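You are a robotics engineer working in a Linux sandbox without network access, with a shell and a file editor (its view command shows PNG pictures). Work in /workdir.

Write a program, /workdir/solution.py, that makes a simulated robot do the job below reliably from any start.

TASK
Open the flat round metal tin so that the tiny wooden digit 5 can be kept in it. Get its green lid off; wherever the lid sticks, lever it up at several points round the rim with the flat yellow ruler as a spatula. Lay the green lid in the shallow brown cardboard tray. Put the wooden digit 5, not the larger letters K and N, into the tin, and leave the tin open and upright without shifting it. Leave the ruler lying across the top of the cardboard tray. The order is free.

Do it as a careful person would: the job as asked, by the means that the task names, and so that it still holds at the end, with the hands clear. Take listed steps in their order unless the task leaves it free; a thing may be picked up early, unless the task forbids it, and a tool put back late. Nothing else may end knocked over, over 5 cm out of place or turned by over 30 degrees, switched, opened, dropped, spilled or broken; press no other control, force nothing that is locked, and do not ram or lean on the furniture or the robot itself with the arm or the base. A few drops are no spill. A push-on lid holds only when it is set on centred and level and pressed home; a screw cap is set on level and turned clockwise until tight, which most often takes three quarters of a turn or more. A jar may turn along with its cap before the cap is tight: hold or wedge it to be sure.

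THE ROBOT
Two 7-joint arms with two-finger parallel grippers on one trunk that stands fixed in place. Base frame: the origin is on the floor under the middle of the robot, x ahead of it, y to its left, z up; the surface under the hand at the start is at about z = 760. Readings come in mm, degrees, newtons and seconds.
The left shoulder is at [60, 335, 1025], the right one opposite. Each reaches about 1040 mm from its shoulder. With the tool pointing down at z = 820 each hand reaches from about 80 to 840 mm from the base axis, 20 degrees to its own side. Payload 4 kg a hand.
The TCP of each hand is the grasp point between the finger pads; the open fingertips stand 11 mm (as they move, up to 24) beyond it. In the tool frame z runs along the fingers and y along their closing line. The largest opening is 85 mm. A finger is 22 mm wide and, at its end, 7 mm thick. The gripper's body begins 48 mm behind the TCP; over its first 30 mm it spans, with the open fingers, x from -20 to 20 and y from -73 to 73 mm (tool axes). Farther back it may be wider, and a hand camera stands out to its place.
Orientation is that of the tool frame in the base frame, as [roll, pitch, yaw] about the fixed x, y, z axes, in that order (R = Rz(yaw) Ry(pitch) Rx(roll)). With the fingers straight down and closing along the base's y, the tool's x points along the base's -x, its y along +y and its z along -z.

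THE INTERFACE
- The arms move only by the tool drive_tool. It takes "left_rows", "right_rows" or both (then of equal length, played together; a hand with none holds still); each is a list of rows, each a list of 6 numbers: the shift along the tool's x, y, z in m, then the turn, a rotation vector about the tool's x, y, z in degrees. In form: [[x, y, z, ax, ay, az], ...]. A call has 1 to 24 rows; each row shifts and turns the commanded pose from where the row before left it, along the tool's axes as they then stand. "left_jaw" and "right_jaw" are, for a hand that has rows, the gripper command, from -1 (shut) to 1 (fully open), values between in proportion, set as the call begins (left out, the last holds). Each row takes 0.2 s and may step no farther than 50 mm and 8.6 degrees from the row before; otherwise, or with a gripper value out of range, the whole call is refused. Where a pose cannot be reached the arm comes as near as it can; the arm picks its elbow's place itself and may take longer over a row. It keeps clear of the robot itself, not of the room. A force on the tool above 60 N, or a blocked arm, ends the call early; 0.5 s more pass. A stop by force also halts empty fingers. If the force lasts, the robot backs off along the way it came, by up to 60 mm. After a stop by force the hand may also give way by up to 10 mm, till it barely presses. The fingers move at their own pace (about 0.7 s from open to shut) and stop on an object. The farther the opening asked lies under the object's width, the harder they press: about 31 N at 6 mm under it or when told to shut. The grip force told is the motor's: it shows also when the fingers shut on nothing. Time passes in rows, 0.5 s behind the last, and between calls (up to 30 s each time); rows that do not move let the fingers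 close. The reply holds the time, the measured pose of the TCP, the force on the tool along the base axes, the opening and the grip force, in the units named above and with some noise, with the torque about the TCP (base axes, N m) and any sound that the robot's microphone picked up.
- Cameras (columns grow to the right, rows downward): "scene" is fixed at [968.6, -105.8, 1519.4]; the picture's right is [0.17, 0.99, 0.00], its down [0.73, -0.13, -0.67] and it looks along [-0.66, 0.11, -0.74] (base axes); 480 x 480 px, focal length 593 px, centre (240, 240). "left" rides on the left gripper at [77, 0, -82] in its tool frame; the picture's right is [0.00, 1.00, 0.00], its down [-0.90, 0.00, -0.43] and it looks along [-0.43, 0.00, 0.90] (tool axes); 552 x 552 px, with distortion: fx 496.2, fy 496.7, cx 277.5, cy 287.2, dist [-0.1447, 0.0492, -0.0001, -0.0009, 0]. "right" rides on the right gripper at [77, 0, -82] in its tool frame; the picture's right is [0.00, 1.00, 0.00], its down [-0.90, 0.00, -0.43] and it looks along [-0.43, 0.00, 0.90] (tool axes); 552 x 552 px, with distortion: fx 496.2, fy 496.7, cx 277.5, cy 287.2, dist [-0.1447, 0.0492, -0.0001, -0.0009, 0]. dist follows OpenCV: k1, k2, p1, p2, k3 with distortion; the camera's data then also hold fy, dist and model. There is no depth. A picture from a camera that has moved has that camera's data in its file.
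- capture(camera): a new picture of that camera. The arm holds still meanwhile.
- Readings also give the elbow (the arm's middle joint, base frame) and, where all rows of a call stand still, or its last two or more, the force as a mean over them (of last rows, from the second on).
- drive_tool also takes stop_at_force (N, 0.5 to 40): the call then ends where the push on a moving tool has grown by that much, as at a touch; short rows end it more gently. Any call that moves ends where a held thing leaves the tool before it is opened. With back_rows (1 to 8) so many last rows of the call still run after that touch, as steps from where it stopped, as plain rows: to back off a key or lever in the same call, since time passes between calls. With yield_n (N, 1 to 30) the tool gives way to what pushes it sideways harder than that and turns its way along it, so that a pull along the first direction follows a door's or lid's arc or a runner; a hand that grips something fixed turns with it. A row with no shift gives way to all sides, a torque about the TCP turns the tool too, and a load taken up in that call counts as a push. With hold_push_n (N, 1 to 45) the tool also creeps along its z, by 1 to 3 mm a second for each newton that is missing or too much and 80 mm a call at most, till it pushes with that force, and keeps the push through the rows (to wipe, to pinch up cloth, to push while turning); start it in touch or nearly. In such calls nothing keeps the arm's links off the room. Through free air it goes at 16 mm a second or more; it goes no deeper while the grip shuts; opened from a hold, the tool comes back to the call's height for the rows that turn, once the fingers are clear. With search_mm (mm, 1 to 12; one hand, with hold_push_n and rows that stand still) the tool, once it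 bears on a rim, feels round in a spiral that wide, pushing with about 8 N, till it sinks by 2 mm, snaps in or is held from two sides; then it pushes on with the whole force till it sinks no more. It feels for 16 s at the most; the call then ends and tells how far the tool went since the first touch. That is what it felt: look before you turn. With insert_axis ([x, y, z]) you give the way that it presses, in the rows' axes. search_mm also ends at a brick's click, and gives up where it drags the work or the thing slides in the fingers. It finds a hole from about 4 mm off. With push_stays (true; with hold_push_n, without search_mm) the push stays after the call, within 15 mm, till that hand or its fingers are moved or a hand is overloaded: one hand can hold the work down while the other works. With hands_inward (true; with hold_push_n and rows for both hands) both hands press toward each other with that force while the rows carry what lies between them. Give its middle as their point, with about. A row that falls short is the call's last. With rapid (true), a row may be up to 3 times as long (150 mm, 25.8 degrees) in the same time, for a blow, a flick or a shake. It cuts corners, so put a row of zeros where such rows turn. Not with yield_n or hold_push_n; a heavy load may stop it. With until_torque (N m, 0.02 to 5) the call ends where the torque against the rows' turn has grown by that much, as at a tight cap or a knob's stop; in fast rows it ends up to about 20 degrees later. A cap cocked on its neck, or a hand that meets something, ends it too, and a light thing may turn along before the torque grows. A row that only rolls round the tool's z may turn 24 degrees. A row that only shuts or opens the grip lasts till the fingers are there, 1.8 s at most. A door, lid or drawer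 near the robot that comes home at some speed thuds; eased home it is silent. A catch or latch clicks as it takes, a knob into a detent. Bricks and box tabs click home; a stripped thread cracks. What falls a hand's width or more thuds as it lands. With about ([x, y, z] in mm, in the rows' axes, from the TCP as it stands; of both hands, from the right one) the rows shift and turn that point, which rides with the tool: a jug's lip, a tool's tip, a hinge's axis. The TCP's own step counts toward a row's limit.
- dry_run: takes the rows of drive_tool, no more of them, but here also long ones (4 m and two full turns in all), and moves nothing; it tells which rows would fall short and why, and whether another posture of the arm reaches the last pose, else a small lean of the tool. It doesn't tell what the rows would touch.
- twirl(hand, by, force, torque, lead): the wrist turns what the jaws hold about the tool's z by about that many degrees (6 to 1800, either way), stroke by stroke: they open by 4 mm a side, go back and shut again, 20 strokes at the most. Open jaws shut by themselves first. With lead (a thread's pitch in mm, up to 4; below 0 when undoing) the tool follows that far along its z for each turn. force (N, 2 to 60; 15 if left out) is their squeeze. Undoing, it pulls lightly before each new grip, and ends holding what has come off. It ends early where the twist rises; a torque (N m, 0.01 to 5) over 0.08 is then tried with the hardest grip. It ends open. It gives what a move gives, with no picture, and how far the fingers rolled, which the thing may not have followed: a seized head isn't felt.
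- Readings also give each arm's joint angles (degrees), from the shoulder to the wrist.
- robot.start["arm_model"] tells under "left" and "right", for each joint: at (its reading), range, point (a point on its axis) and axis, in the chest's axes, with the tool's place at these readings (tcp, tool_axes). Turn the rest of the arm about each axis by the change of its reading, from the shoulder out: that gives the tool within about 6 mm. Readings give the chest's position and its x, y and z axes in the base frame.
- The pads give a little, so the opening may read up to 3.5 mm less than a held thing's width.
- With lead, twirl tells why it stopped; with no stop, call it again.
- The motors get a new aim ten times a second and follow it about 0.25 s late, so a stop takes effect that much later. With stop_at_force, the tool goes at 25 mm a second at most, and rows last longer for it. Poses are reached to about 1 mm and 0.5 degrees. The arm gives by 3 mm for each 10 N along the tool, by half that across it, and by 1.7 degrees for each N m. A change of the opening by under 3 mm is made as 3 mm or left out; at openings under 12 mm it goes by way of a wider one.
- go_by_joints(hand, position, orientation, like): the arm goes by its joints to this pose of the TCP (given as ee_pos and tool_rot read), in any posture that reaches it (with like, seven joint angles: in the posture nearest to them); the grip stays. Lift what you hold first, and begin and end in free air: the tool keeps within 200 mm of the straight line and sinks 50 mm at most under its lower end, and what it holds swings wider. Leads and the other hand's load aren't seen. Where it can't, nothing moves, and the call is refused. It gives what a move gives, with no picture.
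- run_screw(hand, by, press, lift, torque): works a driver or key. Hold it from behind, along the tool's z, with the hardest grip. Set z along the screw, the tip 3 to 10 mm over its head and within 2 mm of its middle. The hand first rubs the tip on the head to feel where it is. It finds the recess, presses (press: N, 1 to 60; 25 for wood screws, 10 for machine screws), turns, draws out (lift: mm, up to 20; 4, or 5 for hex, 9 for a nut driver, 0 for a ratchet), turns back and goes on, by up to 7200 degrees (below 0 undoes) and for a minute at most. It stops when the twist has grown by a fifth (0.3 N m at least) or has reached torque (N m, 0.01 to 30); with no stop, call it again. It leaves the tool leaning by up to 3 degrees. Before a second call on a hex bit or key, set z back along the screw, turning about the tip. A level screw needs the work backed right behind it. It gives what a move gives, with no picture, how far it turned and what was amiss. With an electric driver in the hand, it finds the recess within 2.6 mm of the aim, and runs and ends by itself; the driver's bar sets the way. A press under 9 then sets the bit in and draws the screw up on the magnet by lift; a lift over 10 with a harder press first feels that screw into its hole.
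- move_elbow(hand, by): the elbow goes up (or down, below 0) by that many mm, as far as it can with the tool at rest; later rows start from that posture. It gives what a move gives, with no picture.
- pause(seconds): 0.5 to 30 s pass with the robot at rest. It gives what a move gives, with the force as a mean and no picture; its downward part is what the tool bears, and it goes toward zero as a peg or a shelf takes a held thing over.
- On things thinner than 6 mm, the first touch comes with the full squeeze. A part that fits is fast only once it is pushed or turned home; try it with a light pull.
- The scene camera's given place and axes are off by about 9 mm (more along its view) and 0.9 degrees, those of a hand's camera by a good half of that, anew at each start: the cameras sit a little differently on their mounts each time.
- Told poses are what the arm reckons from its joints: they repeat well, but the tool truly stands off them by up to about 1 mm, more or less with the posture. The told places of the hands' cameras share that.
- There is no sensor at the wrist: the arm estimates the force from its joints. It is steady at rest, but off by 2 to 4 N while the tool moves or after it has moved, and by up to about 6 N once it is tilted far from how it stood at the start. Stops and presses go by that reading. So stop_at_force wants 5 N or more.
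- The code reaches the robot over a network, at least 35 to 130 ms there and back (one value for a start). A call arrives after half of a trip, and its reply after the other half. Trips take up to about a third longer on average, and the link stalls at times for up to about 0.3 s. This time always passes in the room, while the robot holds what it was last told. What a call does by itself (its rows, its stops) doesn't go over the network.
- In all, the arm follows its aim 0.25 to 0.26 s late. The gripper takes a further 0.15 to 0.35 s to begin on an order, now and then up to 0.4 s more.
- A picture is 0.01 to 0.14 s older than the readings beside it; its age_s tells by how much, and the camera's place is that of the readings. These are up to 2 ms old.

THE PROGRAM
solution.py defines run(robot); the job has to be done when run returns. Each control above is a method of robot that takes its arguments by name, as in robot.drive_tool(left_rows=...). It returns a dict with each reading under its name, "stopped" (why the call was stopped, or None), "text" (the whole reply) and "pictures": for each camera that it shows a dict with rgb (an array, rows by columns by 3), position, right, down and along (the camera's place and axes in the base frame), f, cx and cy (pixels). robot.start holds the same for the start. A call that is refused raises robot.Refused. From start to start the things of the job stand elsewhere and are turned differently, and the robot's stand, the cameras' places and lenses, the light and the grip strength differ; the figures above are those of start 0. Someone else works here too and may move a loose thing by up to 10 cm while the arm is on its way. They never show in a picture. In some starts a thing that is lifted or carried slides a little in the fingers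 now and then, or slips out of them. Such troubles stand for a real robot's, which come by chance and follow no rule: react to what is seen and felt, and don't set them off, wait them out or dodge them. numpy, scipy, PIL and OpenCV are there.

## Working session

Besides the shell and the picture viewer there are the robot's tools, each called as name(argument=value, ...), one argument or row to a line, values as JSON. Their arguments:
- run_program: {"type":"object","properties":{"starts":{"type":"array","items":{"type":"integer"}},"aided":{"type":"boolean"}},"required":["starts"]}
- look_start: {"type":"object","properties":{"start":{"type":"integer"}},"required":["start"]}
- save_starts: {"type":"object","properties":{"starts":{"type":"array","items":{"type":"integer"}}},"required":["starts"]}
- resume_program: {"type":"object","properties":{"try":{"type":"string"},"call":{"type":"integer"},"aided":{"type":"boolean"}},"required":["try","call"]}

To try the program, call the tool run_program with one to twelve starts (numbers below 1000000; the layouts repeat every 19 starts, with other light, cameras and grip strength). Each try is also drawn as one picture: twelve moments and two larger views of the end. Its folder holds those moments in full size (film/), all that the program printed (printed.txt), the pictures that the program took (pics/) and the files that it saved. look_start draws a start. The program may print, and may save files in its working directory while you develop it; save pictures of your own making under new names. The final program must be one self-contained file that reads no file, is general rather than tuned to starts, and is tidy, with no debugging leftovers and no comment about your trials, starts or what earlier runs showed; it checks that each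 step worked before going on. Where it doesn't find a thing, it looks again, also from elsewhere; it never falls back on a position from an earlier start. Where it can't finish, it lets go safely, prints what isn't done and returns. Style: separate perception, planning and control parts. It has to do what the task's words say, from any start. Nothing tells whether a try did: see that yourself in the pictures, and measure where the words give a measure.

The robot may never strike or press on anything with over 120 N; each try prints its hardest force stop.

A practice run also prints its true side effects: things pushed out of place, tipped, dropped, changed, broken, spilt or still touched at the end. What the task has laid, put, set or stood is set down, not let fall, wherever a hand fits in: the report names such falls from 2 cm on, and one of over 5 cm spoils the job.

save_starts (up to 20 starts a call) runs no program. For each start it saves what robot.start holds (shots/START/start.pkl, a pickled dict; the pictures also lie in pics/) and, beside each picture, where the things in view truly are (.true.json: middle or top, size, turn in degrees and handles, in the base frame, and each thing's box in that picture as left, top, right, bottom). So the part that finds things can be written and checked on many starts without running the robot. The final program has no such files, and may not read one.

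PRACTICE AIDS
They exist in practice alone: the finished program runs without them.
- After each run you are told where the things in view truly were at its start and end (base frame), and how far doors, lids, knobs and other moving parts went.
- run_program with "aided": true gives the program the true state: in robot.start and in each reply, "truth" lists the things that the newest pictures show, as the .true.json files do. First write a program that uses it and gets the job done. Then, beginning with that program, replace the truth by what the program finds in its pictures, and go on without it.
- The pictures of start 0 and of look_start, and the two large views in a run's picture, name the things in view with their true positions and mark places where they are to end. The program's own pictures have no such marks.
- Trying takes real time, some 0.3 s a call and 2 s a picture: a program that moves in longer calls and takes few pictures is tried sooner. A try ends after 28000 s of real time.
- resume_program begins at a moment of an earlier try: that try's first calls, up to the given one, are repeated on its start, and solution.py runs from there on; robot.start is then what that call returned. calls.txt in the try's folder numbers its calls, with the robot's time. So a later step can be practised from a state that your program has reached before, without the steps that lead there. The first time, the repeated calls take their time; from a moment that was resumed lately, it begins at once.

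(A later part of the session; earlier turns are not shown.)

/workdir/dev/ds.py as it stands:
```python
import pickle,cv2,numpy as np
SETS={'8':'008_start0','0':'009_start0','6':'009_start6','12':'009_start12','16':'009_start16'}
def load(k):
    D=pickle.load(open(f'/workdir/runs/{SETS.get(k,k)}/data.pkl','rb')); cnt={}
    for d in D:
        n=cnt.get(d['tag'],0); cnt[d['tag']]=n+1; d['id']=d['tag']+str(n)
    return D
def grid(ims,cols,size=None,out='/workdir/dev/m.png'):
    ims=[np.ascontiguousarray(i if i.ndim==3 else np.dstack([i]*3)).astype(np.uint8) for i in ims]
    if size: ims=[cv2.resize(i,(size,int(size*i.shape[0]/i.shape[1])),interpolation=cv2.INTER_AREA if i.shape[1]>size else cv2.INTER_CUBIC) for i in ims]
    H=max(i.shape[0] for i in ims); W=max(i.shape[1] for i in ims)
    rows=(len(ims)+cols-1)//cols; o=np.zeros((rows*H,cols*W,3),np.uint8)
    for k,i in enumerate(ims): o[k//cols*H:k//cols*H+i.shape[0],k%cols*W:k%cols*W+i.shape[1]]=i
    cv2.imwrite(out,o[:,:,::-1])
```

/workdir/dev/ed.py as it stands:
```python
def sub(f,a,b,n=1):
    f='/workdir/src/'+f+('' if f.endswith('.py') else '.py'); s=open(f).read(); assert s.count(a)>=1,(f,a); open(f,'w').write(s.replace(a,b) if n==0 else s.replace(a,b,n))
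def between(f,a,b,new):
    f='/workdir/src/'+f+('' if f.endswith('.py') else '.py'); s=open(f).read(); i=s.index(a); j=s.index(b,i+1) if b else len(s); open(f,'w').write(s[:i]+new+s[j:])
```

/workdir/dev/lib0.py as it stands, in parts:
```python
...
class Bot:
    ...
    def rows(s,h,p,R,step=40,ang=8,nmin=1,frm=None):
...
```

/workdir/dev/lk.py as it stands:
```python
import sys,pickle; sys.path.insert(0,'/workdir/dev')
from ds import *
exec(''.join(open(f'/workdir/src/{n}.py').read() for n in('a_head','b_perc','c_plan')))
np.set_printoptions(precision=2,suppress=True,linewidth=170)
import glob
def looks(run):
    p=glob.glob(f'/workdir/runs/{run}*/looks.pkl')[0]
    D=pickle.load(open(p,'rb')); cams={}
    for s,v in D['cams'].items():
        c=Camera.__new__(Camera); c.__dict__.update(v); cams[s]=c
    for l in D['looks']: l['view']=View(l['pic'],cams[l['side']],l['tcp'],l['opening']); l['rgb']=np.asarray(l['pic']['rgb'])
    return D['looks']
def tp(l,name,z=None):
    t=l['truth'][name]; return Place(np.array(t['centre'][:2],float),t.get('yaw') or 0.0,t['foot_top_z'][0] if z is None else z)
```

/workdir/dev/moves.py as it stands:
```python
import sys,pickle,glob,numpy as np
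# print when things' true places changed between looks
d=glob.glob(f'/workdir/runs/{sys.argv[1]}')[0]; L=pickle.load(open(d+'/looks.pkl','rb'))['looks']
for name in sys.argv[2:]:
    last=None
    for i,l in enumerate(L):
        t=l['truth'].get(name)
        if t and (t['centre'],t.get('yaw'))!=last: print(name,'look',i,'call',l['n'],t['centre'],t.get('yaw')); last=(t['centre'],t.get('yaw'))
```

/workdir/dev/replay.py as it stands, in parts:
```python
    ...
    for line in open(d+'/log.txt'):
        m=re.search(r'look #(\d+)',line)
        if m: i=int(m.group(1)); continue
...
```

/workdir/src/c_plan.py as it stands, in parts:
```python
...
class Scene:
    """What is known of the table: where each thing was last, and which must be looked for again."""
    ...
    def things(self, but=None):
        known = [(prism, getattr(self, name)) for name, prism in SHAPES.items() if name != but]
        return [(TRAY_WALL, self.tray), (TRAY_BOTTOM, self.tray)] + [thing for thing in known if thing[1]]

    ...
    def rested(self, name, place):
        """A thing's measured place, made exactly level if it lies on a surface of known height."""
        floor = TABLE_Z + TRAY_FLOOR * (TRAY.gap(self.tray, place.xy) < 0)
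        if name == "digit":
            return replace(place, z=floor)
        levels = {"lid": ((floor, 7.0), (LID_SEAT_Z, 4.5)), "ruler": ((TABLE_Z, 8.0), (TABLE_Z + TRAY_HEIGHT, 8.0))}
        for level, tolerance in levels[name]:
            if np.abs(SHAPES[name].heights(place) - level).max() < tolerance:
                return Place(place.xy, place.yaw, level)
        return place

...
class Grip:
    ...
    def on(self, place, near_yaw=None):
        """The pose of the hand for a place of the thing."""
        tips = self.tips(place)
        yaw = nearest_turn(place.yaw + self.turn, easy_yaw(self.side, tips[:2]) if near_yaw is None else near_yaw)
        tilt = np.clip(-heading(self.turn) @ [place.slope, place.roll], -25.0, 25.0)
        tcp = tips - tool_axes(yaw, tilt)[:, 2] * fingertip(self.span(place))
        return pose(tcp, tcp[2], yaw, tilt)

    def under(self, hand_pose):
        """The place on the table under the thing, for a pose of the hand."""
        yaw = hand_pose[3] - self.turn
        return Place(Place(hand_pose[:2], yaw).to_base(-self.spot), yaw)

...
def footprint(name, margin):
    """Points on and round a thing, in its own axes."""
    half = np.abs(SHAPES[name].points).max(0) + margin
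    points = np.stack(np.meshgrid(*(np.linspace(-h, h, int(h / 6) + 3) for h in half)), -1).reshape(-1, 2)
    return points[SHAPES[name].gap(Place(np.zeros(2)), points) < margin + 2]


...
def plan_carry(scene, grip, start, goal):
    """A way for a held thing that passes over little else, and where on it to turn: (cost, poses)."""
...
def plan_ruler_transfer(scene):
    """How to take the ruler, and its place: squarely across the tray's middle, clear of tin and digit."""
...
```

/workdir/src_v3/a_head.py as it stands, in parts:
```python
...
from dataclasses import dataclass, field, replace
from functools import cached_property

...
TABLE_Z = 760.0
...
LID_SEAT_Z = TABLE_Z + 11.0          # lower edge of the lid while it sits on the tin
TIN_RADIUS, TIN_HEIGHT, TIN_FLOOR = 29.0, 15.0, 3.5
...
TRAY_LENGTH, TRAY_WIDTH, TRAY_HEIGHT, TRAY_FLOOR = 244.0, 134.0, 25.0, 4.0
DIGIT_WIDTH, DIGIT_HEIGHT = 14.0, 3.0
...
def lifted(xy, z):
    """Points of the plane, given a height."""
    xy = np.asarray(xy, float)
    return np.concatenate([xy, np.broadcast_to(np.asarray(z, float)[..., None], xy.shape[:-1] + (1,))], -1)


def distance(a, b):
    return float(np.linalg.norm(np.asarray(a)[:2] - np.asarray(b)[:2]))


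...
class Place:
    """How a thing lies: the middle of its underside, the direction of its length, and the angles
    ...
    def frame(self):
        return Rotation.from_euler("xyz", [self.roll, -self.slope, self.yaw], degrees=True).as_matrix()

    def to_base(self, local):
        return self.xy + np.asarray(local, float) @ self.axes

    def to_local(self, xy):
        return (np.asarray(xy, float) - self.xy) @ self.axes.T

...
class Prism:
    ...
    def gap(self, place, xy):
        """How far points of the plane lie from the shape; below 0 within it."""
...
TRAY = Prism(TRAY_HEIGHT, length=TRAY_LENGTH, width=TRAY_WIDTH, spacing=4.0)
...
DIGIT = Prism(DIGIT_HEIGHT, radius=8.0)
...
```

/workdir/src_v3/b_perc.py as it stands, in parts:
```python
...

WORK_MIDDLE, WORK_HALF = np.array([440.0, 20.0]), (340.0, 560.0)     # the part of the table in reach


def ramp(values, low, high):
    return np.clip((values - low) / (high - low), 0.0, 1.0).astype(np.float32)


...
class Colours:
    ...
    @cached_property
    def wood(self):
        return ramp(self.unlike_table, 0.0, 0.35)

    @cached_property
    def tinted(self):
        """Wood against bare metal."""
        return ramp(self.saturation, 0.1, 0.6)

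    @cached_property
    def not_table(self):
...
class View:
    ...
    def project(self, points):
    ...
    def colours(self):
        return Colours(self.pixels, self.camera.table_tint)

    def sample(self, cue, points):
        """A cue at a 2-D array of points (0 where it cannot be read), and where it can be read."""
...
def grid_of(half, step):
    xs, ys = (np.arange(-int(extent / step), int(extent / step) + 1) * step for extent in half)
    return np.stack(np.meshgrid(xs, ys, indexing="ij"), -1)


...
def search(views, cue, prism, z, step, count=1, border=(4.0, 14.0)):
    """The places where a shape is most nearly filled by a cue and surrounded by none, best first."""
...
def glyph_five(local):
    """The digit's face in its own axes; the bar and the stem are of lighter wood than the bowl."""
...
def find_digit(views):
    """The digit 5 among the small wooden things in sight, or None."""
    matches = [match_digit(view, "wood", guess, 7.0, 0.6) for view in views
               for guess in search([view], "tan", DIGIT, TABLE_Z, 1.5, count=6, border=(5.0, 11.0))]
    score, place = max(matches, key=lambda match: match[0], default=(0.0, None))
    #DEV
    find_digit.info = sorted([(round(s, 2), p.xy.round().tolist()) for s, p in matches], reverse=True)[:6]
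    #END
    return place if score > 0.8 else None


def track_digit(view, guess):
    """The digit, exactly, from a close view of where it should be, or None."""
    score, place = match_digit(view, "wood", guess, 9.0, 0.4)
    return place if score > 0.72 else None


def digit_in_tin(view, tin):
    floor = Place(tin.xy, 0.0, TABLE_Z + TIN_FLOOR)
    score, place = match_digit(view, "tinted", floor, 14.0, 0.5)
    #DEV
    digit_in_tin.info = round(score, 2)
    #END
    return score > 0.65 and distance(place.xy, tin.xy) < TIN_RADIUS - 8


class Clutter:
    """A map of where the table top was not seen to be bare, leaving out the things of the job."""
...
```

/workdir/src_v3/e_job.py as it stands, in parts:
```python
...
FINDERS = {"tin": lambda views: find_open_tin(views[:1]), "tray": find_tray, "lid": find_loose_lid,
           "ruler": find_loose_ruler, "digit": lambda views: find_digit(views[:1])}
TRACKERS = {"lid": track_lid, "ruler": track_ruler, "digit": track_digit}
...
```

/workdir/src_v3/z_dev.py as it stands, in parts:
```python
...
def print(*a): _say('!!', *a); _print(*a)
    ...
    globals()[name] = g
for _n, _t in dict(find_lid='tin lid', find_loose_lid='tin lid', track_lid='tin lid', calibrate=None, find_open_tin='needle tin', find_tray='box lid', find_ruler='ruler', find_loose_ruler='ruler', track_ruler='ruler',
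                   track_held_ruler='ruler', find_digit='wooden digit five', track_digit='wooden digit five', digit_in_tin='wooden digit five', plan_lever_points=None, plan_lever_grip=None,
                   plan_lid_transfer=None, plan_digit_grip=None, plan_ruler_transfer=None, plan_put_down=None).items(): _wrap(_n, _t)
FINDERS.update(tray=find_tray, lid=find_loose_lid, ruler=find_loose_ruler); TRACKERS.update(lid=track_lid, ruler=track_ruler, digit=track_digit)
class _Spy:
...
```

View /workdir/dev/m.png

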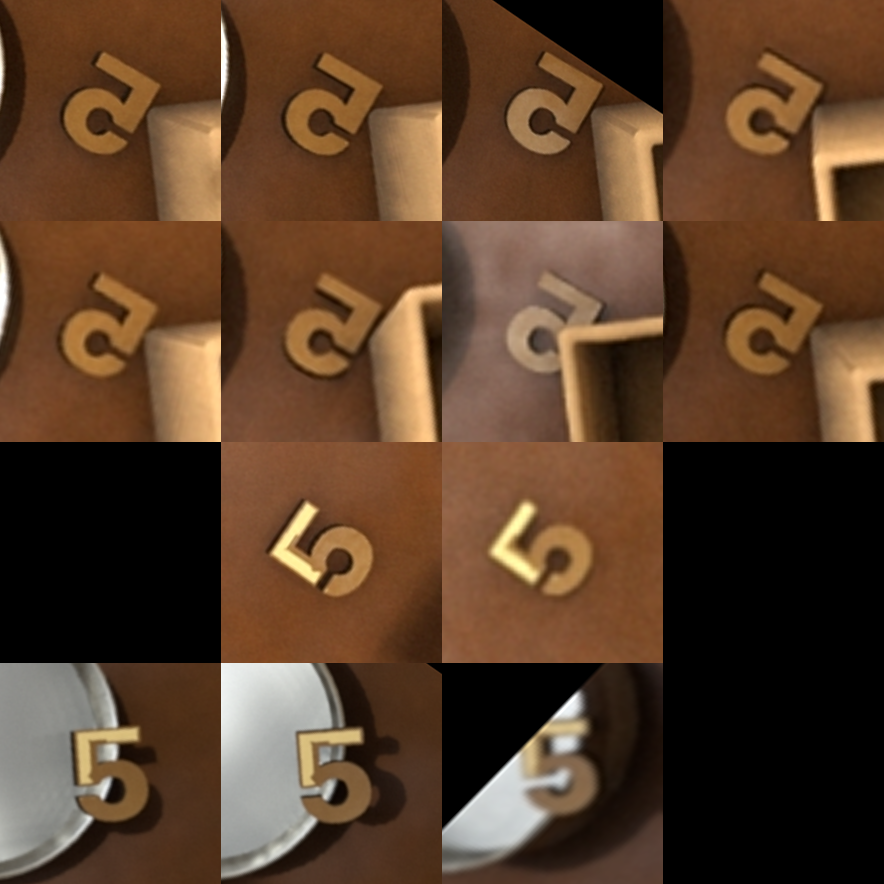

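```bash
cd /workdir && grep -B42 'does not lie' runs/020_start103/log.txt | head -30 | cut -c1-170; python3 dev/moves.py 020_start103 ruler | tail -8; cat dev/lay.py
```

```text
    find_tray P(445.0,-254.6,yaw 77.6,z 760.0)   box lid=[444.0, -254.0],78.0,t0,z[760.0, 785.0]
131 t=223 look_from r n=2 p=[484.9, -249.6, 969.8] yaw=-30.0 F=[0.2, -0.6, 0.1] w=85.1 g=0.0 j=[29, 22, 26, 96, -10, 65, -31]  
132 look #35
    find_loose_lid None   tin lid=[449.0, -230.0],97.0,t0,z[764.0, 773.0]
133 t=226 look_from r n=14 p=[469.6, -196.3, 969.9] yaw=59.9 F=[1.4, 0.0, 0.7] w=85.1 g=0.0 j=[22, 20, 6, 96, -2, 63, 44]  
134 look #36
    find_loose_lid P(450.2,-230.2,yaw 0.0,z 764.7,sl 5.2,ro -1.5)   tin lid=[449.0, -230.0],97.0,t0,z[764.0, 773.0]
    plan_ruler_transfer (G(l,[30.  0.],turn 0,w 34.0,d 0.0),P(445.0,-254.6,yaw 167.6,z 785.0))   
135 t=229 park r n=8 p=[450.3, -480.9, 979.5] yaw=50.1 F=[0.8, 0.0, 1.2] w=85.1 g=0.0 j=[-9, 19, 17, 97, -6, 65, 78]  
136 t=232 close_in l n=8 p=[488.5, 249.0, 863.9] yaw=-95.0 F=[0.4, -1.5, 1.0] w=40.0 g=0.1 j=[0, 31, -16, 103, 11, 47, 74]  
137 t=233 close_in l n=3 p=[488.5, 249.3, 864.2] yaw=-95.0 F=[0.4, -1.6, 0.9] w=40.0 g=0.0 j=[0, 31, -16, 103, 11, 47, 74]  
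138 look #37
    track_ruler P(486.6,220.1,yaw 85.2,z 760.0)   ruler=[486.0, 220.0],85.0,t0,z[760.0, 763.0]
139 t=234 close_in l n=2 p=[488.9, 249.9, 821.5] yaw=-95.0 F=[0.0, 0.2, 1.2] w=40.0 g=0.1 j=[1, 35, -14, 106, 13, 41, 73]  
140 t=236 close_in l n=7 p=[489.3, 250.0, 795.8] yaw=-94.5 F=[0.7, -1.0, 0.3] w=40.0 g=0.0 j=[1, 38, -13, 107, 14, 36, 72]  
141 look #38
    track_ruler P(484.7,220.3,yaw 85.3,z 760.0)   ruler=[489.0, 274.0],85.0,t0,z[760.0, 763.0]
142 t=237 take l n=3 p=[486.8, 249.6, 789.7] yaw=-94.5 F=[1.3, -0.8, 1.1] w=40.0 g=0.0 j=[2, 38, -13, 108, 14, 35, 71]  
143 t=238 take l n=2 p=[487.1, 249.9, 787.6] yaw=-95.0 F=[1.3, -0.5, 0.6] w=40.0 g=0.0 j=[2, 39, -13, 107, 14, 35, 72]  
144 t=240 take l n=14 p=[486.7, 249.7, 782.7] yaw=-95.0 F=[1.1, -0.5, 1.2] w=40.0 g=0.1 j=[2, 40, -13, 108, 14, 35, 72] stopped in row 8 (left hand): the force on the too
145 t=241 take l n=2 p=[486.8, 249.5, 782.8] yaw=-95.0 F=[1.0, 0.1, 0.5] w=40.0 g=0.1 j=[2, 39, -12, 108, 15, 34, 71]  
146 t=243 take l n=3 p=[487.0, 249.9, 783.3] yaw=-94.6 F=[0.4, 0.4, 3.4] w=33.9 g=21.8 j=[2, 39, -12, 108, 14, 34, 71]  
147 t=245 take l n=5 p=[486.7, 250.3, 789.1] yaw=-94.7 F=[1.1, -0.8, -0.2] w=33.9 g=21.8 j=[2, 38, -13, 108, 14, 35, 71]  
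148 t=247 carry l n=6 p=[486.9, 249.8, 818.1] yaw=-94.7 F=[0.9, -1.3, -0.5] w=33.9 g=22.1 j=[0, 36, -14, 106, 13, 40, 72]  
149 t=252 carry l n=24 p=[297.1, -47.9, 817.8] yaw=-94.8 F=[0.1, 0.0, 0.3] w=33.9 g=21.9 j=[49, 36, -13, 104, 12, 41, 27]  
150 t=258 carry l n=24 p=[415.2, -248.1, 818.4] yaw=-51.5 F=[-0.1, 0.0, -0.3] w=33.9 g=22.0 j=[57, 63, -3, 43, 3, 74, -8]  
151 t=260 carry l n=11 p=[415.0, -247.7, 817.9] yaw=-12.5 F=[0.3, 0.2, 0.6] w=33.9 g=21.3 j=[60, 63, 4, 43, -4, 74, -44]  
152 t=262 lay_ruler l n=2 p=[415.0, -247.8, 813.5] yaw=-12.6 F=[0.5, -0.7, 1.4] w=33.9 g=22.3 j=[60, 63, 4, 43, -4, 73, -44]  
153 t=264 lay_ruler l n=14 p=[415.0, -247.9, 808.7] yaw=-12.6 F=[0.9, -0.7, 3.4] w=33.9 g=22.2 j=[60, 64, 4, 43, -4, 73, -44] stopped in row 10 (left hand): the force on 
154 t=266 lay_ruler l n=3 p=[415.0, -247.9, 808.7] yaw=-12.6 F=[0.9, -0.4, 2.6] w=41.2 g=0.1 j=[60, 64, 4, 43, -4, 73, -44]  
ruler look 23 call 69 [294.0, 82.0, 787.0] 155.0
ruler look 24 call 72 [301.0, 79.0, 786.0] 155.0
ruler look 25 call 77 [485.0, 194.0, 787.0] 85.0
ruler look 26 call 80 [485.0, 185.0, 786.0] 85.0
ruler look 27 call 92 [486.0, 220.0, 761.0] 85.0
ruler look 38 call 141 [489.0, 274.0, 761.0] 85.0
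ruler look 39 call 159 [391.0, -242.0, 786.0] 167.0
ruler look 44 call 183 [444.0, -254.0, 786.0] 168.0
import json,numpy as np
def layout(s):
    th={};al=[]
    for c in ['left','right','scene']:
        for t in json.load(open(f'/workdir/shots/{s}/pics/000_{c}.true.json'))['things']:
            if 'centre' in t and not any(a['name']==t['name'] and a['centre']==t['centre'] for a in al): al.append(t)
    return al
```

```bash
cd /workdir && cat > dev/e20.py <<'EOF'
exec(open('/workdir/dev/ed.py').read())
between('b_perc', 'def glyph_five', 'def find_digit', '''def glyph_five(local, face_up):
    """The digit in its own axes; face up, its bar and stem are of lighter wood than its bowl."""
    x, y = local[..., 0] * (1 if face_up else -1), local[..., 1]
    bar = (x > -7) & (y < 9.2) & (((x < 6.3) & (y > 5.5)) | ((x < -3.3) & (y > -2.0)))
    radius = np.hypot(x, y + 2.5)
    bowl = (radius > 2.6) & (radius < 6.9) & ~((x < 0) & (y > -3.4) & (y < -2.0))
    return np.maximum(bar, (0.6 if face_up else 1.0) * bowl).astype(np.float32)


def match_digit(view, cue, guess, reach, step):
    """The best match of the digit, either face up, within a reach of a guess: (score, place)."""
    grid, window = guess.xy + grid_of([reach + DISC] * 2, step), grid_of((DISC, DISC), step)
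    values, seen = view.sample(cue, lifted(grid, guess.z + DIGIT_HEIGHT))
    if seen.mean() < 0.5:
        return 0.0, guess
    values = cv2.GaussianBlur(np.where(seen, values, np.median(values[seen])), (0, 0), 0.6 / step)
    weights = (np.linalg.norm(window, axis=-1) < DISC).astype(np.float32)
    weights /= weights.sum()
    mean, square = (cv2.matchTemplate(power, weights, cv2.TM_CCORR) for power in (values, values ** 2))
    spread = np.sqrt(square - mean ** 2 + 0.02 ** 2)

    def match(yaw, face_up):
        template = cv2.GaussianBlur(glyph_five(Place(np.zeros(2), yaw).to_local(window), face_up), (0, 0), 0.8 / step)
        template -= (weights * template).sum()
        template /= np.sqrt((weights * template ** 2).sum())
        scores = cv2.matchTemplate(values, weights * template, cv2.TM_CCORR) / spread
        peak = np.array(np.unravel_index(scores.argmax(), scores.shape))
        return float(scores.max()), yaw, face_up, tuple(peak + len(window) // 2)

    _, rough, face_up, _ = max(match(yaw, face_up) for yaw in range(0, 360, 10) for face_up in (True, False))
    score, yaw, _, peak = max(match(rough + extra, face_up) for extra in range(-6, 7, 2))
    return score, Place(grid[peak], float(yaw), guess.z)


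''')
EOF
python3 dev/e20.py && cat > dev/t2.py <<'EOF'
exec(open('/workdir/dev/lk.py').read())
import os,collections
DISCS=(15,12.5,11)
R={d:dict(t=[],f=[]) for d in DISCS}
def run_(name,idx):
    global DISC
    L=looks(name)
    for i in idx:
        l=L[i]; v=l['view']; t=l['truth'].get('wooden digit five')
        if not t: continue
        p=tp(l,'wooden digit five')
        for g in search([v],'tan',DIGIT,TABLE_Z,1.5,count=6,border=(5.0,11.0)):
            for DISC in DISCS:
                s,q=match_digit(v,'wood',g,7.0,0.6)
                R[DISC]['t' if distance(q.xy,p.xy)<9 else 'f'].append((round(s,2),name[-8:],i,q.xy.round().tolist()))
for s in (49,51,52,53,54,55,56,57,59,60): run_(f'017_start{s}',range(6))
for D in DISCS: print(D,'true',np.percentile([x[0] for x in R[D]['t']],[0,5,25,50]),len(R[D]['t']),'false',sorted(R[D]['f'])[-5:])
R={d:dict(t=[],f=[]) for d in DISCS}; run_('020_start108',range(43,61))
for D in DISCS: print(D,'true',[(x[0],x[2]) for x in R[D]['t']],'false',sorted(R[D]['f'])[-4:])
R={d:dict(t=[],f=[]) for d in DISCS}; run_('020_start106',range(46,58))
for D in DISCS: print(D,'true',[(x[0],x[2]) for x in R[D]['t']],'false',sorted(R[D]['f'])[-4:])
EOF
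time python3 dev/t2.py
```

```text
15 true [0.91 0.91 0.93 0.94] 23 false [(0.75, '_start56', 2, [219.0, -42.0]), (0.75, '_start56', 4, [591.0, 48.0]), (0.75, '_start60', 4, [626.0, 16.0]), (0.76, '_start51', 4, [713.0, -324.0]), (0.78, '_start59', 5, [217.0, -32.0])]
12.5 true [0.9  0.9  0.92 0.93] 23 false [(0.75, '_start56', 2, [218.0, -43.0]), (0.76, '_start56', 4, [591.0, 48.0]), (0.76, '_start59', 2, [216.0, 361.0]), (0.77, '_start53', 2, [598.0, 181.0]), (0.78, '_start59', 5, [217.0, -32.0])]
11 true [0.87 0.89 0.91 0.91] 23 false [(0.76, '_start53', 2, [598.0, 181.0]), (0.76, '_start56', 4, [591.0, 48.0]), (0.76, '_start59', 2, [217.0, 361.0]), (0.77, '_start52', 5, [293.0, 44.0]), (0.77, '_start59', 5, [217.0, -31.0])]
15 true [(0.71, 43), (0.75, 44), (0.73, 46), (0.76, 53)] false [(0.75, 'start108', 45, [691.0, -291.0]), (0.75, 'start108', 54, [671.0, -284.0]), (0.77, 'start108', 60, [688.0, -334.0]), (0.84, 'start108', 60, [689.0, -118.0])]
12.5 true [(0.82, 43), (0.81, 44), (0.74, 46), (0.82, 53)] false [(0.73, 'start108', 45, [691.0, -291.0]), (0.73, 'start108', 55, [351.0, -217.0]), (0.74, 'start108', 60, [688.0, -334.0]), (0.79, 'start108', 60, [689.0, -118.0])]
11 true [(0.85, 43), (0.85, 44), (0.74, 46), (0.84, 53)] false [(0.74, 'start108', 60, [670.0, -297.0]), (0.75, 'start108', 60, [690.0, -292.0]), (0.76, 'start108', 59, [670.0, -297.0]), (0.77, 'start108', 60, [690.0, -119.0])]
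15 true [(0.88, 49), (0.32, 54)] false [(0.69, 'start106', 46, [682.0, -116.0]), (0.71, 'start106', 56, [563.0, -16.0]), (0.71, 'start106', 56, [687.0, -120.0]), (0.72, 'start106', 46, [667.0, -194.0])]
12.5 true [(0.87, 49), (0.37, 53), (0.38, 54)] false [(0.68, 'start106', 49, [570.0, 28.0]), (0.7, 'start106', 46, [674.0, -155.0]), (0.7, 'start106', 52, [547.0, -86.0]), (0.72, 'start106', 46, [682.0, -117.0])]
11 true [(0.85, 49)] false [(0.69, 'start106', 52, [548.0, -86.0]), (0.69, 'start106', 55, [581.0, 21.0]), (0.7, 'start106', 55, [571.0, 25.0]), (0.73, 'start106', 46, [682.0, -117.0])]
real	1m19.883s
user	1m18.012s
sys	0m1.978s
```

```bash
cd /workdir && cat > dev/e21.py <<'EOF'
exec(open('/workdir/dev/ed.py').read())
sub('b_perc', '''    grid, window = guess.xy + grid_of([reach + DISC] * 2, step), grid_of((DISC, DISC), step)
''', '''    radius = 12.5
    grid, window = guess.xy + grid_of([reach + radius] * 2, step), grid_of((radius, radius), step)
''')
sub('b_perc', "< DISC)", "< radius)")
sub('b_perc', '''def track_digit''', '''def find_loose_digit(views):
    """The digit at any height, where the lines of sight of two views cross, or None."""
    for pair in itertools.permutations(views[:2], 2):
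        seeming = find_digit(pair[:1])
        if seeming is None:
            continue
        score, other = match_digit(pair[1], "wood", seeming, 22.0, 0.6)
        sights = [view.frame()[0] - lifted(place.xy, TABLE_Z) for view, place in zip(pair, (seeming, other))]
        first, second = (sight[:2] / sight[2] for sight in sights)
        parallax, apart = first - second, other.xy - seeming.xy
        height = apart @ parallax / (parallax @ parallax + 0.001)
        if score > 0.7 and distance(apart, height * parallax) < 3 and -5 < height < 35:
            return Place(seeming.xy + height * first, seeming.yaw, TABLE_Z + height)
    return None


def track_digit''')
sub('b_perc', '"""The digit 5 among the small wooden things in sight, or None."""', '"""The digit 5 among the small wooden things in sight, taken to lie on the table, or None."""')
between('c_plan', '''        if name == "digit":
            return replace(place, z=floor)''', '''        for level, tol''', '''        levels = {"lid": ((floor, 7.0), (LID_SEAT_Z, 4.5)), "digit": ((floor, 5.0), (TABLE_Z + TIN_HEIGHT, 4.0)),
                  "ruler": ((TABLE_Z, 8.0), (TABLE_Z + TRAY_HEIGHT, 8.0))}
''')
sub('e_job', '"digit": lambda views: find_digit(views[:1])}', '"digit": find_loose_digit}')
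sub('z_dev', "find_digit='wooden digit five',", "find_digit='wooden digit five', find_loose_digit='wooden digit five',")
sub('z_dev', "ruler=find_loose_ruler);", "ruler=find_loose_ruler, digit=find_loose_digit);")
EOF
python3 dev/e21.py && cat > dev/t3.py <<'EOF'
exec(open('/workdir/dev/lk.py').read())
import os,re
T=[];I=[];N=[]
for d in sorted(glob.glob('/workdir/runs/01[4-7]*_start*')+glob.glob('/workdir/runs/020*')):
    if not os.path.exists(d+'/looks.pkl'): continue
    name=os.path.basename(d); L=looks(name); i=None; prev=None
    for line in open(d+'/log.txt'):
        m=re.search(r'look #(\d+)',line)
        if m: i=int(m.group(1)); continue
        m=re.match(r'    (track_digit|digit_in_tin|find_digit) (\S)',line)
        if not m or i<19: continue
        f=m.group(1); p=tp(L[i],'wooden digit five'); v=L[i]['view']
        if f=='track_digit' and m.group(2)=='P':
            s,q=match_digit(v,'wood',replace(p,xy=p.xy+1),9.0,0.4); T.append((round(s,2),name,i,round(distance(q.xy,p.xy),1)))
        if f=='digit_in_tin':
            digit_in_tin(v,tp(L[i],'needle tin')); (I if m.group(2)=='T' else N).append((digit_in_tin.info,name,i))
        if f=='find_digit' and name[-3:] in('106','108') and i<55:
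            r=find_loose_digit([v,L[i-1]['view']]); print(name,i,r and (r.xy,round(r.z,1)),p.xy,p.z)
T.sort(); I.sort(); N.sort()
print('track',len(T),T[:6],'median',T[len(T)//2],'err',max(t[3] for t in T)); print('in tin',len(I),I[:4]); print('not in',len(N),N[-4:])
EOF
time python3 dev/t3.py
```

```text
020_start106 40 (array([405.89,  41.96]), np.float64(760.7)) [404.  41.] 760.0
020_start106 46 None [563. -27.] 775.0
020_start106 47 None [563. -27.] 775.0
020_start106 48 None [563. -27.] 775.0
020_start106 49 None [563. -27.] 775.0
020_start108 43 (array([561.5, -52. ]), np.float64(760.0)) [561. -53.] 760.0
020_start108 44 (array([560.78, -52.05]), np.float64(758.5)) [561. -53.] 760.0
020_start108 45 (array([560.86, -51.63]), np.float64(759.5)) [561. -53.] 760.0
020_start108 46 None [561. -53.] 760.0
020_start108 47 None [561. -53.] 760.0
020_start108 48 None [561. -53.] 760.0
020_start108 49 None [561. -53.] 760.0
020_start108 50 None [561. -53.] 760.0
020_start108 51 None [561. -53.] 760.0
020_start108 52 None [561. -53.] 760.0
020_start108 53 None [561. -53.] 760.0
020_start108 54 (array([561.02, -52.43]), np.float64(758.5)) [561. -53.] 760.0
track 104 [(0.88, '017_start54', 50, 1.4), (0.89, '014_start35', 57, 0.8), (0.89, '015_start46', 37, 0.6), (0.89, '016_start46', 39, 0.6), (0.89, '017_start49', 42, 0.3), (0.9, '014_start30', 51, 1.2)] median (0.93, '020_start101', 63, 1.2) err 1.7
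in tin 40 [(0.81, '015_start43', 99), (0.81, '016_start43', 54), (0.82, '015_start38', 43), (0.82, '015_start48', 39)]
not in 21 [(0.4, '017_start54', 48), (0.47, '020_start108', 40), (0.54, '015_start36', 49), (0.65, '017_start56', 52)]
real	0m24.279s
user	0m22.064s
sys	0m1.881s
```

```bash
cd /workdir && cat > dev/t4.py <<'EOF'
exec(open('/workdir/dev/lk.py').read())
L=looks('020_start106'); rows=[]
for i in (46,47,48,49):
    v=L[i]['view']; p=tp(L[i],'wooden digit five'); g=p.xy+grid_of((30,30),0.3)[::-1,::-1]; px=v.project(lifted(g,p.z+3)).astype(np.float32)
    c=v.colours(); w=np.nan_to_num(c.wood,nan=0.5); s=ramp(c.saturation,0.15,0.3)
    f=lambda a: np.repeat((cv2.remap(a.astype(np.float32),px,None,cv2.INTER_LINEAR)*255).astype(np.uint8)[...,None],3,-1)
    rows.append(np.hstack([cv2.remap(L[i]['rgb'],px,None,cv2.INTER_CUBIC),f(w),f(s),f(w*s)]))
    print(i,match_digit(v,'wood',p,7,.6)[0],match_digit(v,'wood',replace(p,z=760),22,.6)[0])
cv2.imwrite('/workdir/dev/m.png',np.vstack(rows)[...,::-1])
EOF
python3 dev/t4.py
```

```text
46 0.39925307035446167 0.47819042205810547
47 0.41071832180023193 0.5131475329399109
48 0.40447384119033813 0.5271300673484802
49 0.9097006320953369 0.8758638501167297
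```

View /workdir/dev/m.png

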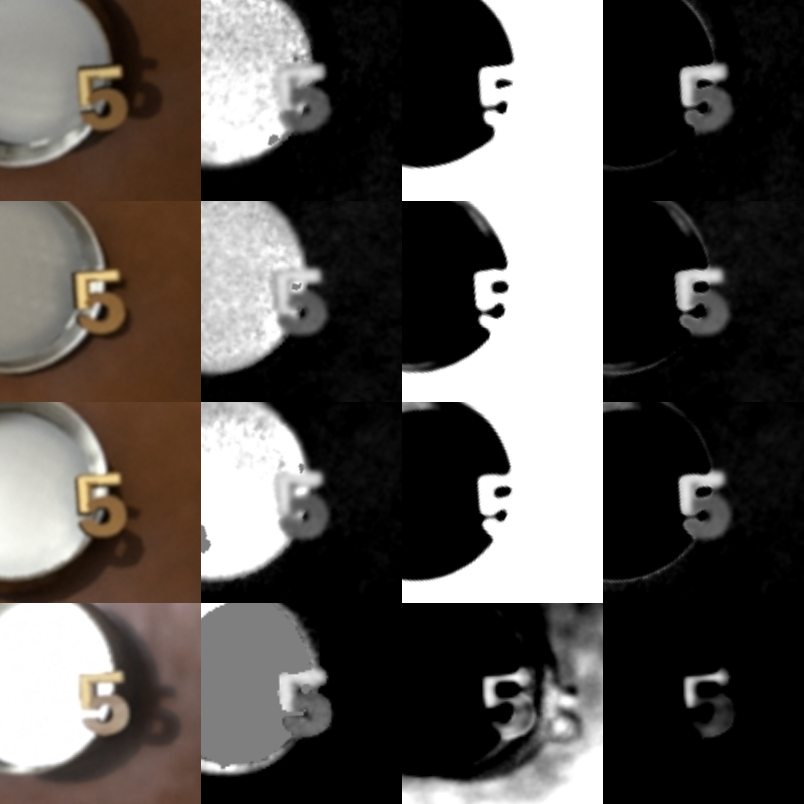

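```bash
cd /workdir && cat > dev/e22.py <<'EOF'
exec(open('/workdir/dev/ed.py').read())
sub('b_perc', '''    def wood(self):
        return ramp(self.unlike_table, 0.0, 0.35)
''', '''    def wood(self):
        """Graded, so that lighter and darker wood differ."""
        not_grey = np.maximum(ramp(self.saturation, 0.17, 0.3), ramp(-self.greenness, 0.03, 0.055))
        return ramp(self.unlike_table, 0.0, 0.35) * not_grey

    @cached_property
    def any_wood(self):
        return ramp(self.wood, 0.09, 0.26)
''')
sub('b_perc', '''search([view], "tan", DIGIT''', '''search([view], "any_wood", DIGIT''')
sub('b_perc', "return place if score > 0.72 else None", "return place if score > 0.77 else None")
sub('b_perc', "return score > 0.65 and", "return score > 0.72 and")
EOF
python3 dev/e22.py && python3 dev/t3.py | grep -v '108 .. None' && cat > dev/t5.py <<'EOF'
exec(open('/workdir/dev/lk.py').read())
import os
B=[];F=[];A=[]
for d in sorted(glob.glob('/workdir/runs/01[67]*_start*')+glob.glob('/workdir/runs/020*')+glob.glob('/workdir/runs/015*')):
    if not os.path.exists(d+'/looks.pkl'): continue
    name=os.path.basename(d); L=looks(name)
    if len(L)<19: continue
    p=tp(L[17],'wooden digit five'); best=[]
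    for i in range(6):
        v=L[i]['view']
        for g in search([v],'any_wood',DIGIT,TABLE_Z,1.5,count=6,border=(5.0,11.0)):
            s,q=match_digit(v,'wood',g,7.0,0.6)
            if distance(q.xy,p.xy)<9: best.append(round(s,2)); A.append((round(s,2),name,i))
            else: F.append((round(s,2),name,i,q.xy.round().tolist()))
    B.append((max(best,default=0),len(best),name))
print(sorted(B)[:6]); print(sorted(A)[:5]); print(sorted(F)[-5:])
EOF
time python3 dev/t5.py
```

```text
020_start106 40 (array([405.89,  41.96]), np.float64(760.7)) [404.  41.] 760.0
020_start106 46 (array([563.04, -27.14]), np.float64(772.5)) [563. -27.] 775.0
020_start106 47 (array([563.12, -27.15]), np.float64(773.1)) [563. -27.] 775.0
020_start106 48 (array([563.18, -27.24]), np.float64(772.6)) [563. -27.] 775.0
020_start106 49 (array([563.43, -27.38]), np.float64(772.0)) [563. -27.] 775.0
track 104 [(0.88, '017_start54', 50, 1.4), (0.89, '014_start35', 57, 0.8), (0.89, '015_start46', 37, 0.6), (0.89, '016_start46', 39, 0.6), (0.89, '017_start49', 42, 0.3), (0.9, '014_start30', 51, 1.2)] median (0.93, '020_start101', 63, 1.2) err 1.7
in tin 40 [(0.81, '015_start43', 99), (0.81, '016_start43', 54), (0.82, '015_start38', 43), (0.82, '015_start48', 39)]
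not in 21 [(0.4, '017_start54', 48), (0.47, '020_start108', 40), (0.54, '015_start36', 49), (0.65, '017_start56', 52)]
[(0.91, 1, '015_start44'), (0.91, 2, '016_start39'), (0.92, 2, '015_start47'), (0.92, 2, '016_start43'), (0.92, 3, '016_start47'), (0.92, 3, '017_start53')]
[(0.74, '015_start38', 5), (0.81, '020_start100', 1), (0.9, '015_start48', 0), (0.9, '016_start39', 4), (0.9, '016_start43', 5)]
[(0.76, '020_start105', 2, [598.0, 132.0]), (0.77, '015_start48', 1, [599.0, 131.0]), (0.77, '016_start47', 4, [555.0, 46.0]), (0.77, '017_start53', 2, [598.0, 181.0]), (0.8, '017_start59', 5, [218.0, -32.0])]
real	1m30.156s
user	1m28.784s
sys	0m1.820s
```

```bash
cd /workdir && cat > dev/t6.py <<'EOF'
exec(open('/workdir/dev/lk.py').read())
L=looks('020_start108'); rows=[]
for i in (43,44,45,46,53):
    v=L[i]['view']; p=tp(L[i],'wooden digit five')
    print(i,round(match_digit(v,'wood',p,7,.6)[0],3),[g.xy.round().tolist() for g in search([v],'any_wood',DIGIT,TABLE_Z,1.5,count=9,border=(5.0,11.0))], find_digit([v]), find_digit.info[:2])
EOF
python3 dev/t6.py; ls -d runs/020_start108*; python3 dev/t3.py | grep 108 | head -4
```

```text
43 0.815 [[563.0, 28.0], [656.0, 48.0], [692.0, 50.0], [676.0, -32.0], [582.0, 23.0], [416.0, -85.0], [323.0, 182.0], [680.0, -91.0], [562.0, -52.0]] None [(0.66, [562.0, 28.0]), (0.63, [575.0, 26.0])]
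44 0.814 [[666.0, -295.0], [656.0, 47.0], [692.0, 48.0], [674.0, -34.0], [683.0, -118.0], [320.0, -266.0], [562.0, -52.0], [716.0, -154.0], [671.0, -151.0]] None [(0.69, [668.0, -296.0]), (0.6, [674.0, -34.0])]
45 0.765 [[694.0, -292.0], [658.0, 47.0], [676.0, -32.0], [672.0, -151.0], [683.0, -118.0], [665.0, -236.0], [720.0, -242.0], [728.0, -156.0], [738.0, -114.0]] None [(0.73, [691.0, -291.0]), (0.55, [675.0, -36.0])]
46 0.744 [[562.0, -54.0], [650.0, 137.0], [656.0, 48.0], [684.0, -118.0], [676.0, -32.0], [630.0, -164.0], [683.0, 138.0], [674.0, -151.0], [652.0, -163.0]] None [(0.74, [561.0, -53.0]), (0.66, [632.0, -165.0])]
53 0.826 [[656.0, 47.0], [676.0, -32.0], [557.0, 23.0], [418.0, -91.0], [578.0, 23.0], [683.0, -115.0], [562.0, -52.0], [323.0, -157.0], [623.0, -181.0]] None [(0.65, [658.0, 46.0]), (0.59, [564.0, 25.0])]
runs/020_start108
020_start108 43 None [561. -53.] 760.0
020_start108 44 None [561. -53.] 760.0
020_start108 45 None [561. -53.] 760.0
020_start108 46 None [561. -53.] 760.0
```

```bash
cd /workdir && cat > dev/e23.py <<'EOF'
exec(open('/workdir/dev/ed.py').read())
between('b_perc', 'def glyph_five', 'def find_digit', '''@cache
def digit_window(step):
    """The points round a digit that take part in matching it, and their weights."""
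    points = grid_of((DIGIT_WINDOW, DIGIT_WINDOW), step)
    within = np.linalg.norm(points, axis=-1) < DIGIT_WINDOW
    return points, (within / within.sum()).astype(np.float32)


@cache
def digit_template(yaw, face_up, step):
    """The digit's shape, weighted and normalised; face up, its bar and stem are lighter than its bowl."""
    points, weights = digit_window(step)
    x, y = np.moveaxis(Place(np.zeros(2), yaw).to_local(points) * [1 if face_up else -1, 1], -1, 0)
    bar = (x > -7) & (y < 9.2) & (((x < 6.3) & (y > 5.5)) | ((x < -3.3) & (y > -2.0)))
    radius = np.hypot(x, y + 2.5)
    bowl = (radius > 2.6) & (radius < 6.9) & ~((x < 0) & (y > -3.4) & (y < -2.0))
    shape = cv2.GaussianBlur(np.maximum(bar, (0.6 if face_up else 1.0) * bowl).astype(np.float32), (0, 0), 0.8 / step)
    shape -= (weights * shape).sum()
    return weights * shape / np.sqrt((weights * shape ** 2).sum())


def match_digit(view, cue, guess, reach, step):
    """The best match of the digit, either face up, within a reach of a guess: (score, place)."""
    grid, (_, weights) = guess.xy + grid_of([reach + DIGIT_WINDOW] * 2, step), digit_window(step)
    values, seen = view.sample(cue, lifted(grid, guess.z + DIGIT_HEIGHT))
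    if seen.mean() < 0.5:
        return 0.0, guess
    values = cv2.GaussianBlur(np.where(seen, values, np.median(values[seen])), (0, 0), 0.6 / step)
    mean, square = (cv2.matchTemplate(power, weights, cv2.TM_CCORR) for power in (values, values ** 2))
    spread = np.sqrt(square - mean ** 2 + 0.02 ** 2)

    def match(yaw, face_up):
        scores = cv2.matchTemplate(values, digit_template(yaw, face_up, step), cv2.TM_CCORR) / spread
        peak = np.array(np.unravel_index(scores.argmax(), scores.shape))
        return float(scores.max()), yaw, face_up, tuple(peak + len(weights) // 2)

    _, rough, face_up, _ = max(match(yaw, face_up) for yaw in range(0, 360, 10) for face_up in (True, False))
    score, yaw, _, peak = max(match(rough + extra, face_up) for extra in range(-6, 7, 2))
    return score, Place(grid[peak], float(yaw), guess.z)


''')
sub('b_perc', "count=6, border=(5.0", "count=12, border=(5.0")
sub('b_perc', "# the part of the table in reach\n", "# the part of the table in reach\nDIGIT_WINDOW = 12.5\n")
sub('a_head', "from functools import cached_property", "from functools import cache, cached_property")
EOF
python3 dev/e23.py && python3 --version && python3 dev/t3.py | grep -v '108 .. None'; python3 dev/mem.py 017_start49 | grep -E '^digit [0-9]+ MB [0-9.]+ s Place'
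cat > dev/t7.py <<'EOF'
# exposure of planned ruler carries: steps over a thing while overhanging the table's edge
exec(open('/workdir/dev/lk.py').read())
import os,re
for d in sorted(glob.glob('/workdir/runs/017*_start*')+glob.glob('/workdir/runs/020*')+glob.glob('/workdir/runs/016*')):
    if not os.path.exists(d+'/looks.pkl'): continue
    name=os.path.basename(d); L=looks(name); V=[l['view'] for l in L[:18]]; l=L[17]
    sc=Scene(tin=tp(l,'needle tin'),lid=tp(l,'tin lid'),tray=tp(l,'box lid'),ruler=tp(l,'ruler'),digit=tp(l,'wooden digit five'))
    sc.clutter=Clutter(V,sc.things())
    m=re.findall(r'plan_put_down P\(([-\d.]+),([-\d.]+),yaw ([-\d.]+)',open(d+'/log.txt').read())[0]
    sc.ruler=Place(np.array(m[:2],float),float(m[2])); sc.lid=Place(sc.tray.xy,0,764.)
    grip,rest=plan_ruler_transfer(sc); a=grip.on(sc.ruler); b=grip.on(rest,a[3]); b[2]=grip.carry_z
    c,path=plan_carry(sc,grip,a,b)
    steps=np.concatenate([np.linspace(p,q,2+int(np.linalg.norm(q-p)/10))[1:] for p,q in zip([a]+path,path)])
    n=0; worst=999
    for s in steps:
        p=grip.under(s); pts=p.to_base(footprint('ruler',0.0)); on=TRAY.gap(sc.tray,pts).min()<0; mid=TRAY.gap(sc.tray,p.xy)
        if on and mid>0 and pts[:,0].min()<sc.clutter.table_edge: n+=1; worst=min(worst,p.xy[0]-sc.clutter.table_edge)
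    print(name,int(name.split('start')[1])%19,'edge',sc.clutter.table_edge,'steps',len(steps),'teeter',n,'centre to edge',round(worst),'min',round(min(grip.under(s).xy[0] for s in steps)-sc.clutter.table_edge),'cost',round(c,1))
EOF
python3 dev/t7.py
```

```text
Python 3.13.15
020_start106 40 (array([405.89,  41.96]), np.float64(760.7)) [404.  41.] 760.0
020_start106 46 (array([563.04, -27.14]), np.float64(772.5)) [563. -27.] 775.0
020_start106 47 (array([563.12, -27.15]), np.float64(773.1)) [563. -27.] 775.0
020_start106 48 (array([563.18, -27.24]), np.float64(772.6)) [563. -27.] 775.0
020_start106 49 (array([563.43, -27.38]), np.float64(772.0)) [563. -27.] 775.0
020_start108 43 (array([561.5, -52. ]), np.float64(760.0)) [561. -53.] 760.0
020_start108 44 (array([560.78, -52.05]), np.float64(758.5)) [561. -53.] 760.0
020_start108 45 (array([560.86, -51.63]), np.float64(759.5)) [561. -53.] 760.0
020_start108 54 (array([561.02, -52.43]), np.float64(758.5)) [561. -53.] 760.0
track 104 [(0.88, '017_start54', 50, 1.4), (0.89, '014_start35', 57, 0.8), (0.89, '015_start46', 37, 0.6), (0.89, '016_start46', 39, 0.6), (0.89, '017_start49', 42, 0.3), (0.9, '014_start30', 51, 1.2)] median (0.93, '020_start101', 63, 1.2) err 1.7
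in tin 40 [(0.81, '015_start43', 99), (0.81, '016_start43', 54), (0.82, '015_start38', 43), (0.82, '015_start48', 39)]
not in 21 [(0.4, '017_start54', 48), (0.47, '020_start108', 40), (0.54, '015_start36', 49), (0.65, '017_start56', 52)]
digit 210 MB 3.5 s Place(xy=array([485.,  44.]), yaw=278.0, z=760.0, slope=0.0, roll=0.0)
016_start39 1 edge 272.0 steps 37 teeter 2 centre to edge 151 min 142 cost 6.9
016_start43 5 edge 275.0 steps 61 teeter 0 centre to edge 999 min 115 cost 7.4
016_start46 8 edge 224.0 steps 80 teeter 0 centre to edge 999 min 26 cost 36.0
016_start47 9 edge 221.0 steps 65 teeter 2 centre to edge 95 min 44 cost 5.3
017_start49 11 edge 323.0 steps 33 teeter 15 centre to edge 88 min 74 cost 10.0
017_start51 13 edge 323.0 steps 36 teeter 4 centre to edge 120 min 120 cost 20.5
017_start52 14 edge 272.0 steps 31 teeter 11 centre to edge 119 min 87 cost 5.2
017_start53 15 edge 272.0 steps 32 teeter 3 centre to edge 115 min 97 cost 6.0
017_start54 16 edge 224.0 steps 73 teeter 0 centre to edge 999 min 53 cost 16.5
017_start55 17 edge 272.0 steps 50 teeter 0 centre to edge 999 min 139 cost 9.9
017_start56 18 edge 224.0 steps 42 teeter 6 centre to edge 72 min 65 cost 13.7
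017_start57 0 edge 275.0 steps 38 teeter 2 centre to edge 68 min 47 cost 5.0
017_start59 2 edge 224.0 steps 32 teeter 0 centre to edge 999 min 95 cost 7.8
017_start60 3 edge 275.0 steps 53 teeter 0 centre to edge 999 min 144 cost 8.2
020_start100 5 edge 275.0 steps 61 teeter 0 centre to edge 999 min 115 cost 7.4
020_start101 6 edge 221.0 steps 54 teeter 5 centre to edge 128 min 98 cost 8.2
020_start102 7 edge 275.0 steps 46 teeter 2 centre to edge 70 min 30 cost 6.4
020_start103 8 edge 224.0 steps 80 teeter 0 centre to edge 999 min 27 cost 14.2
020_start104 9 edge 221.0 steps 52 teeter 2 centre to edge 84 min 56 cost 4.9
020_start105 10 edge 272.0 steps 34 teeter 8 centre to edge 128 min 92 cost 13.5
020_start106 11 edge 326.0 steps 29 teeter 13 centre to edge 94 min 71 cost 11.3
020_start107 12 edge 323.0 steps 71 teeter 1 centre to edge 112 min 47 cost 7.3
020_start108 13 edge 323.0 steps 31 teeter 0 centre to edge 999 min 130 cost 9.8
```

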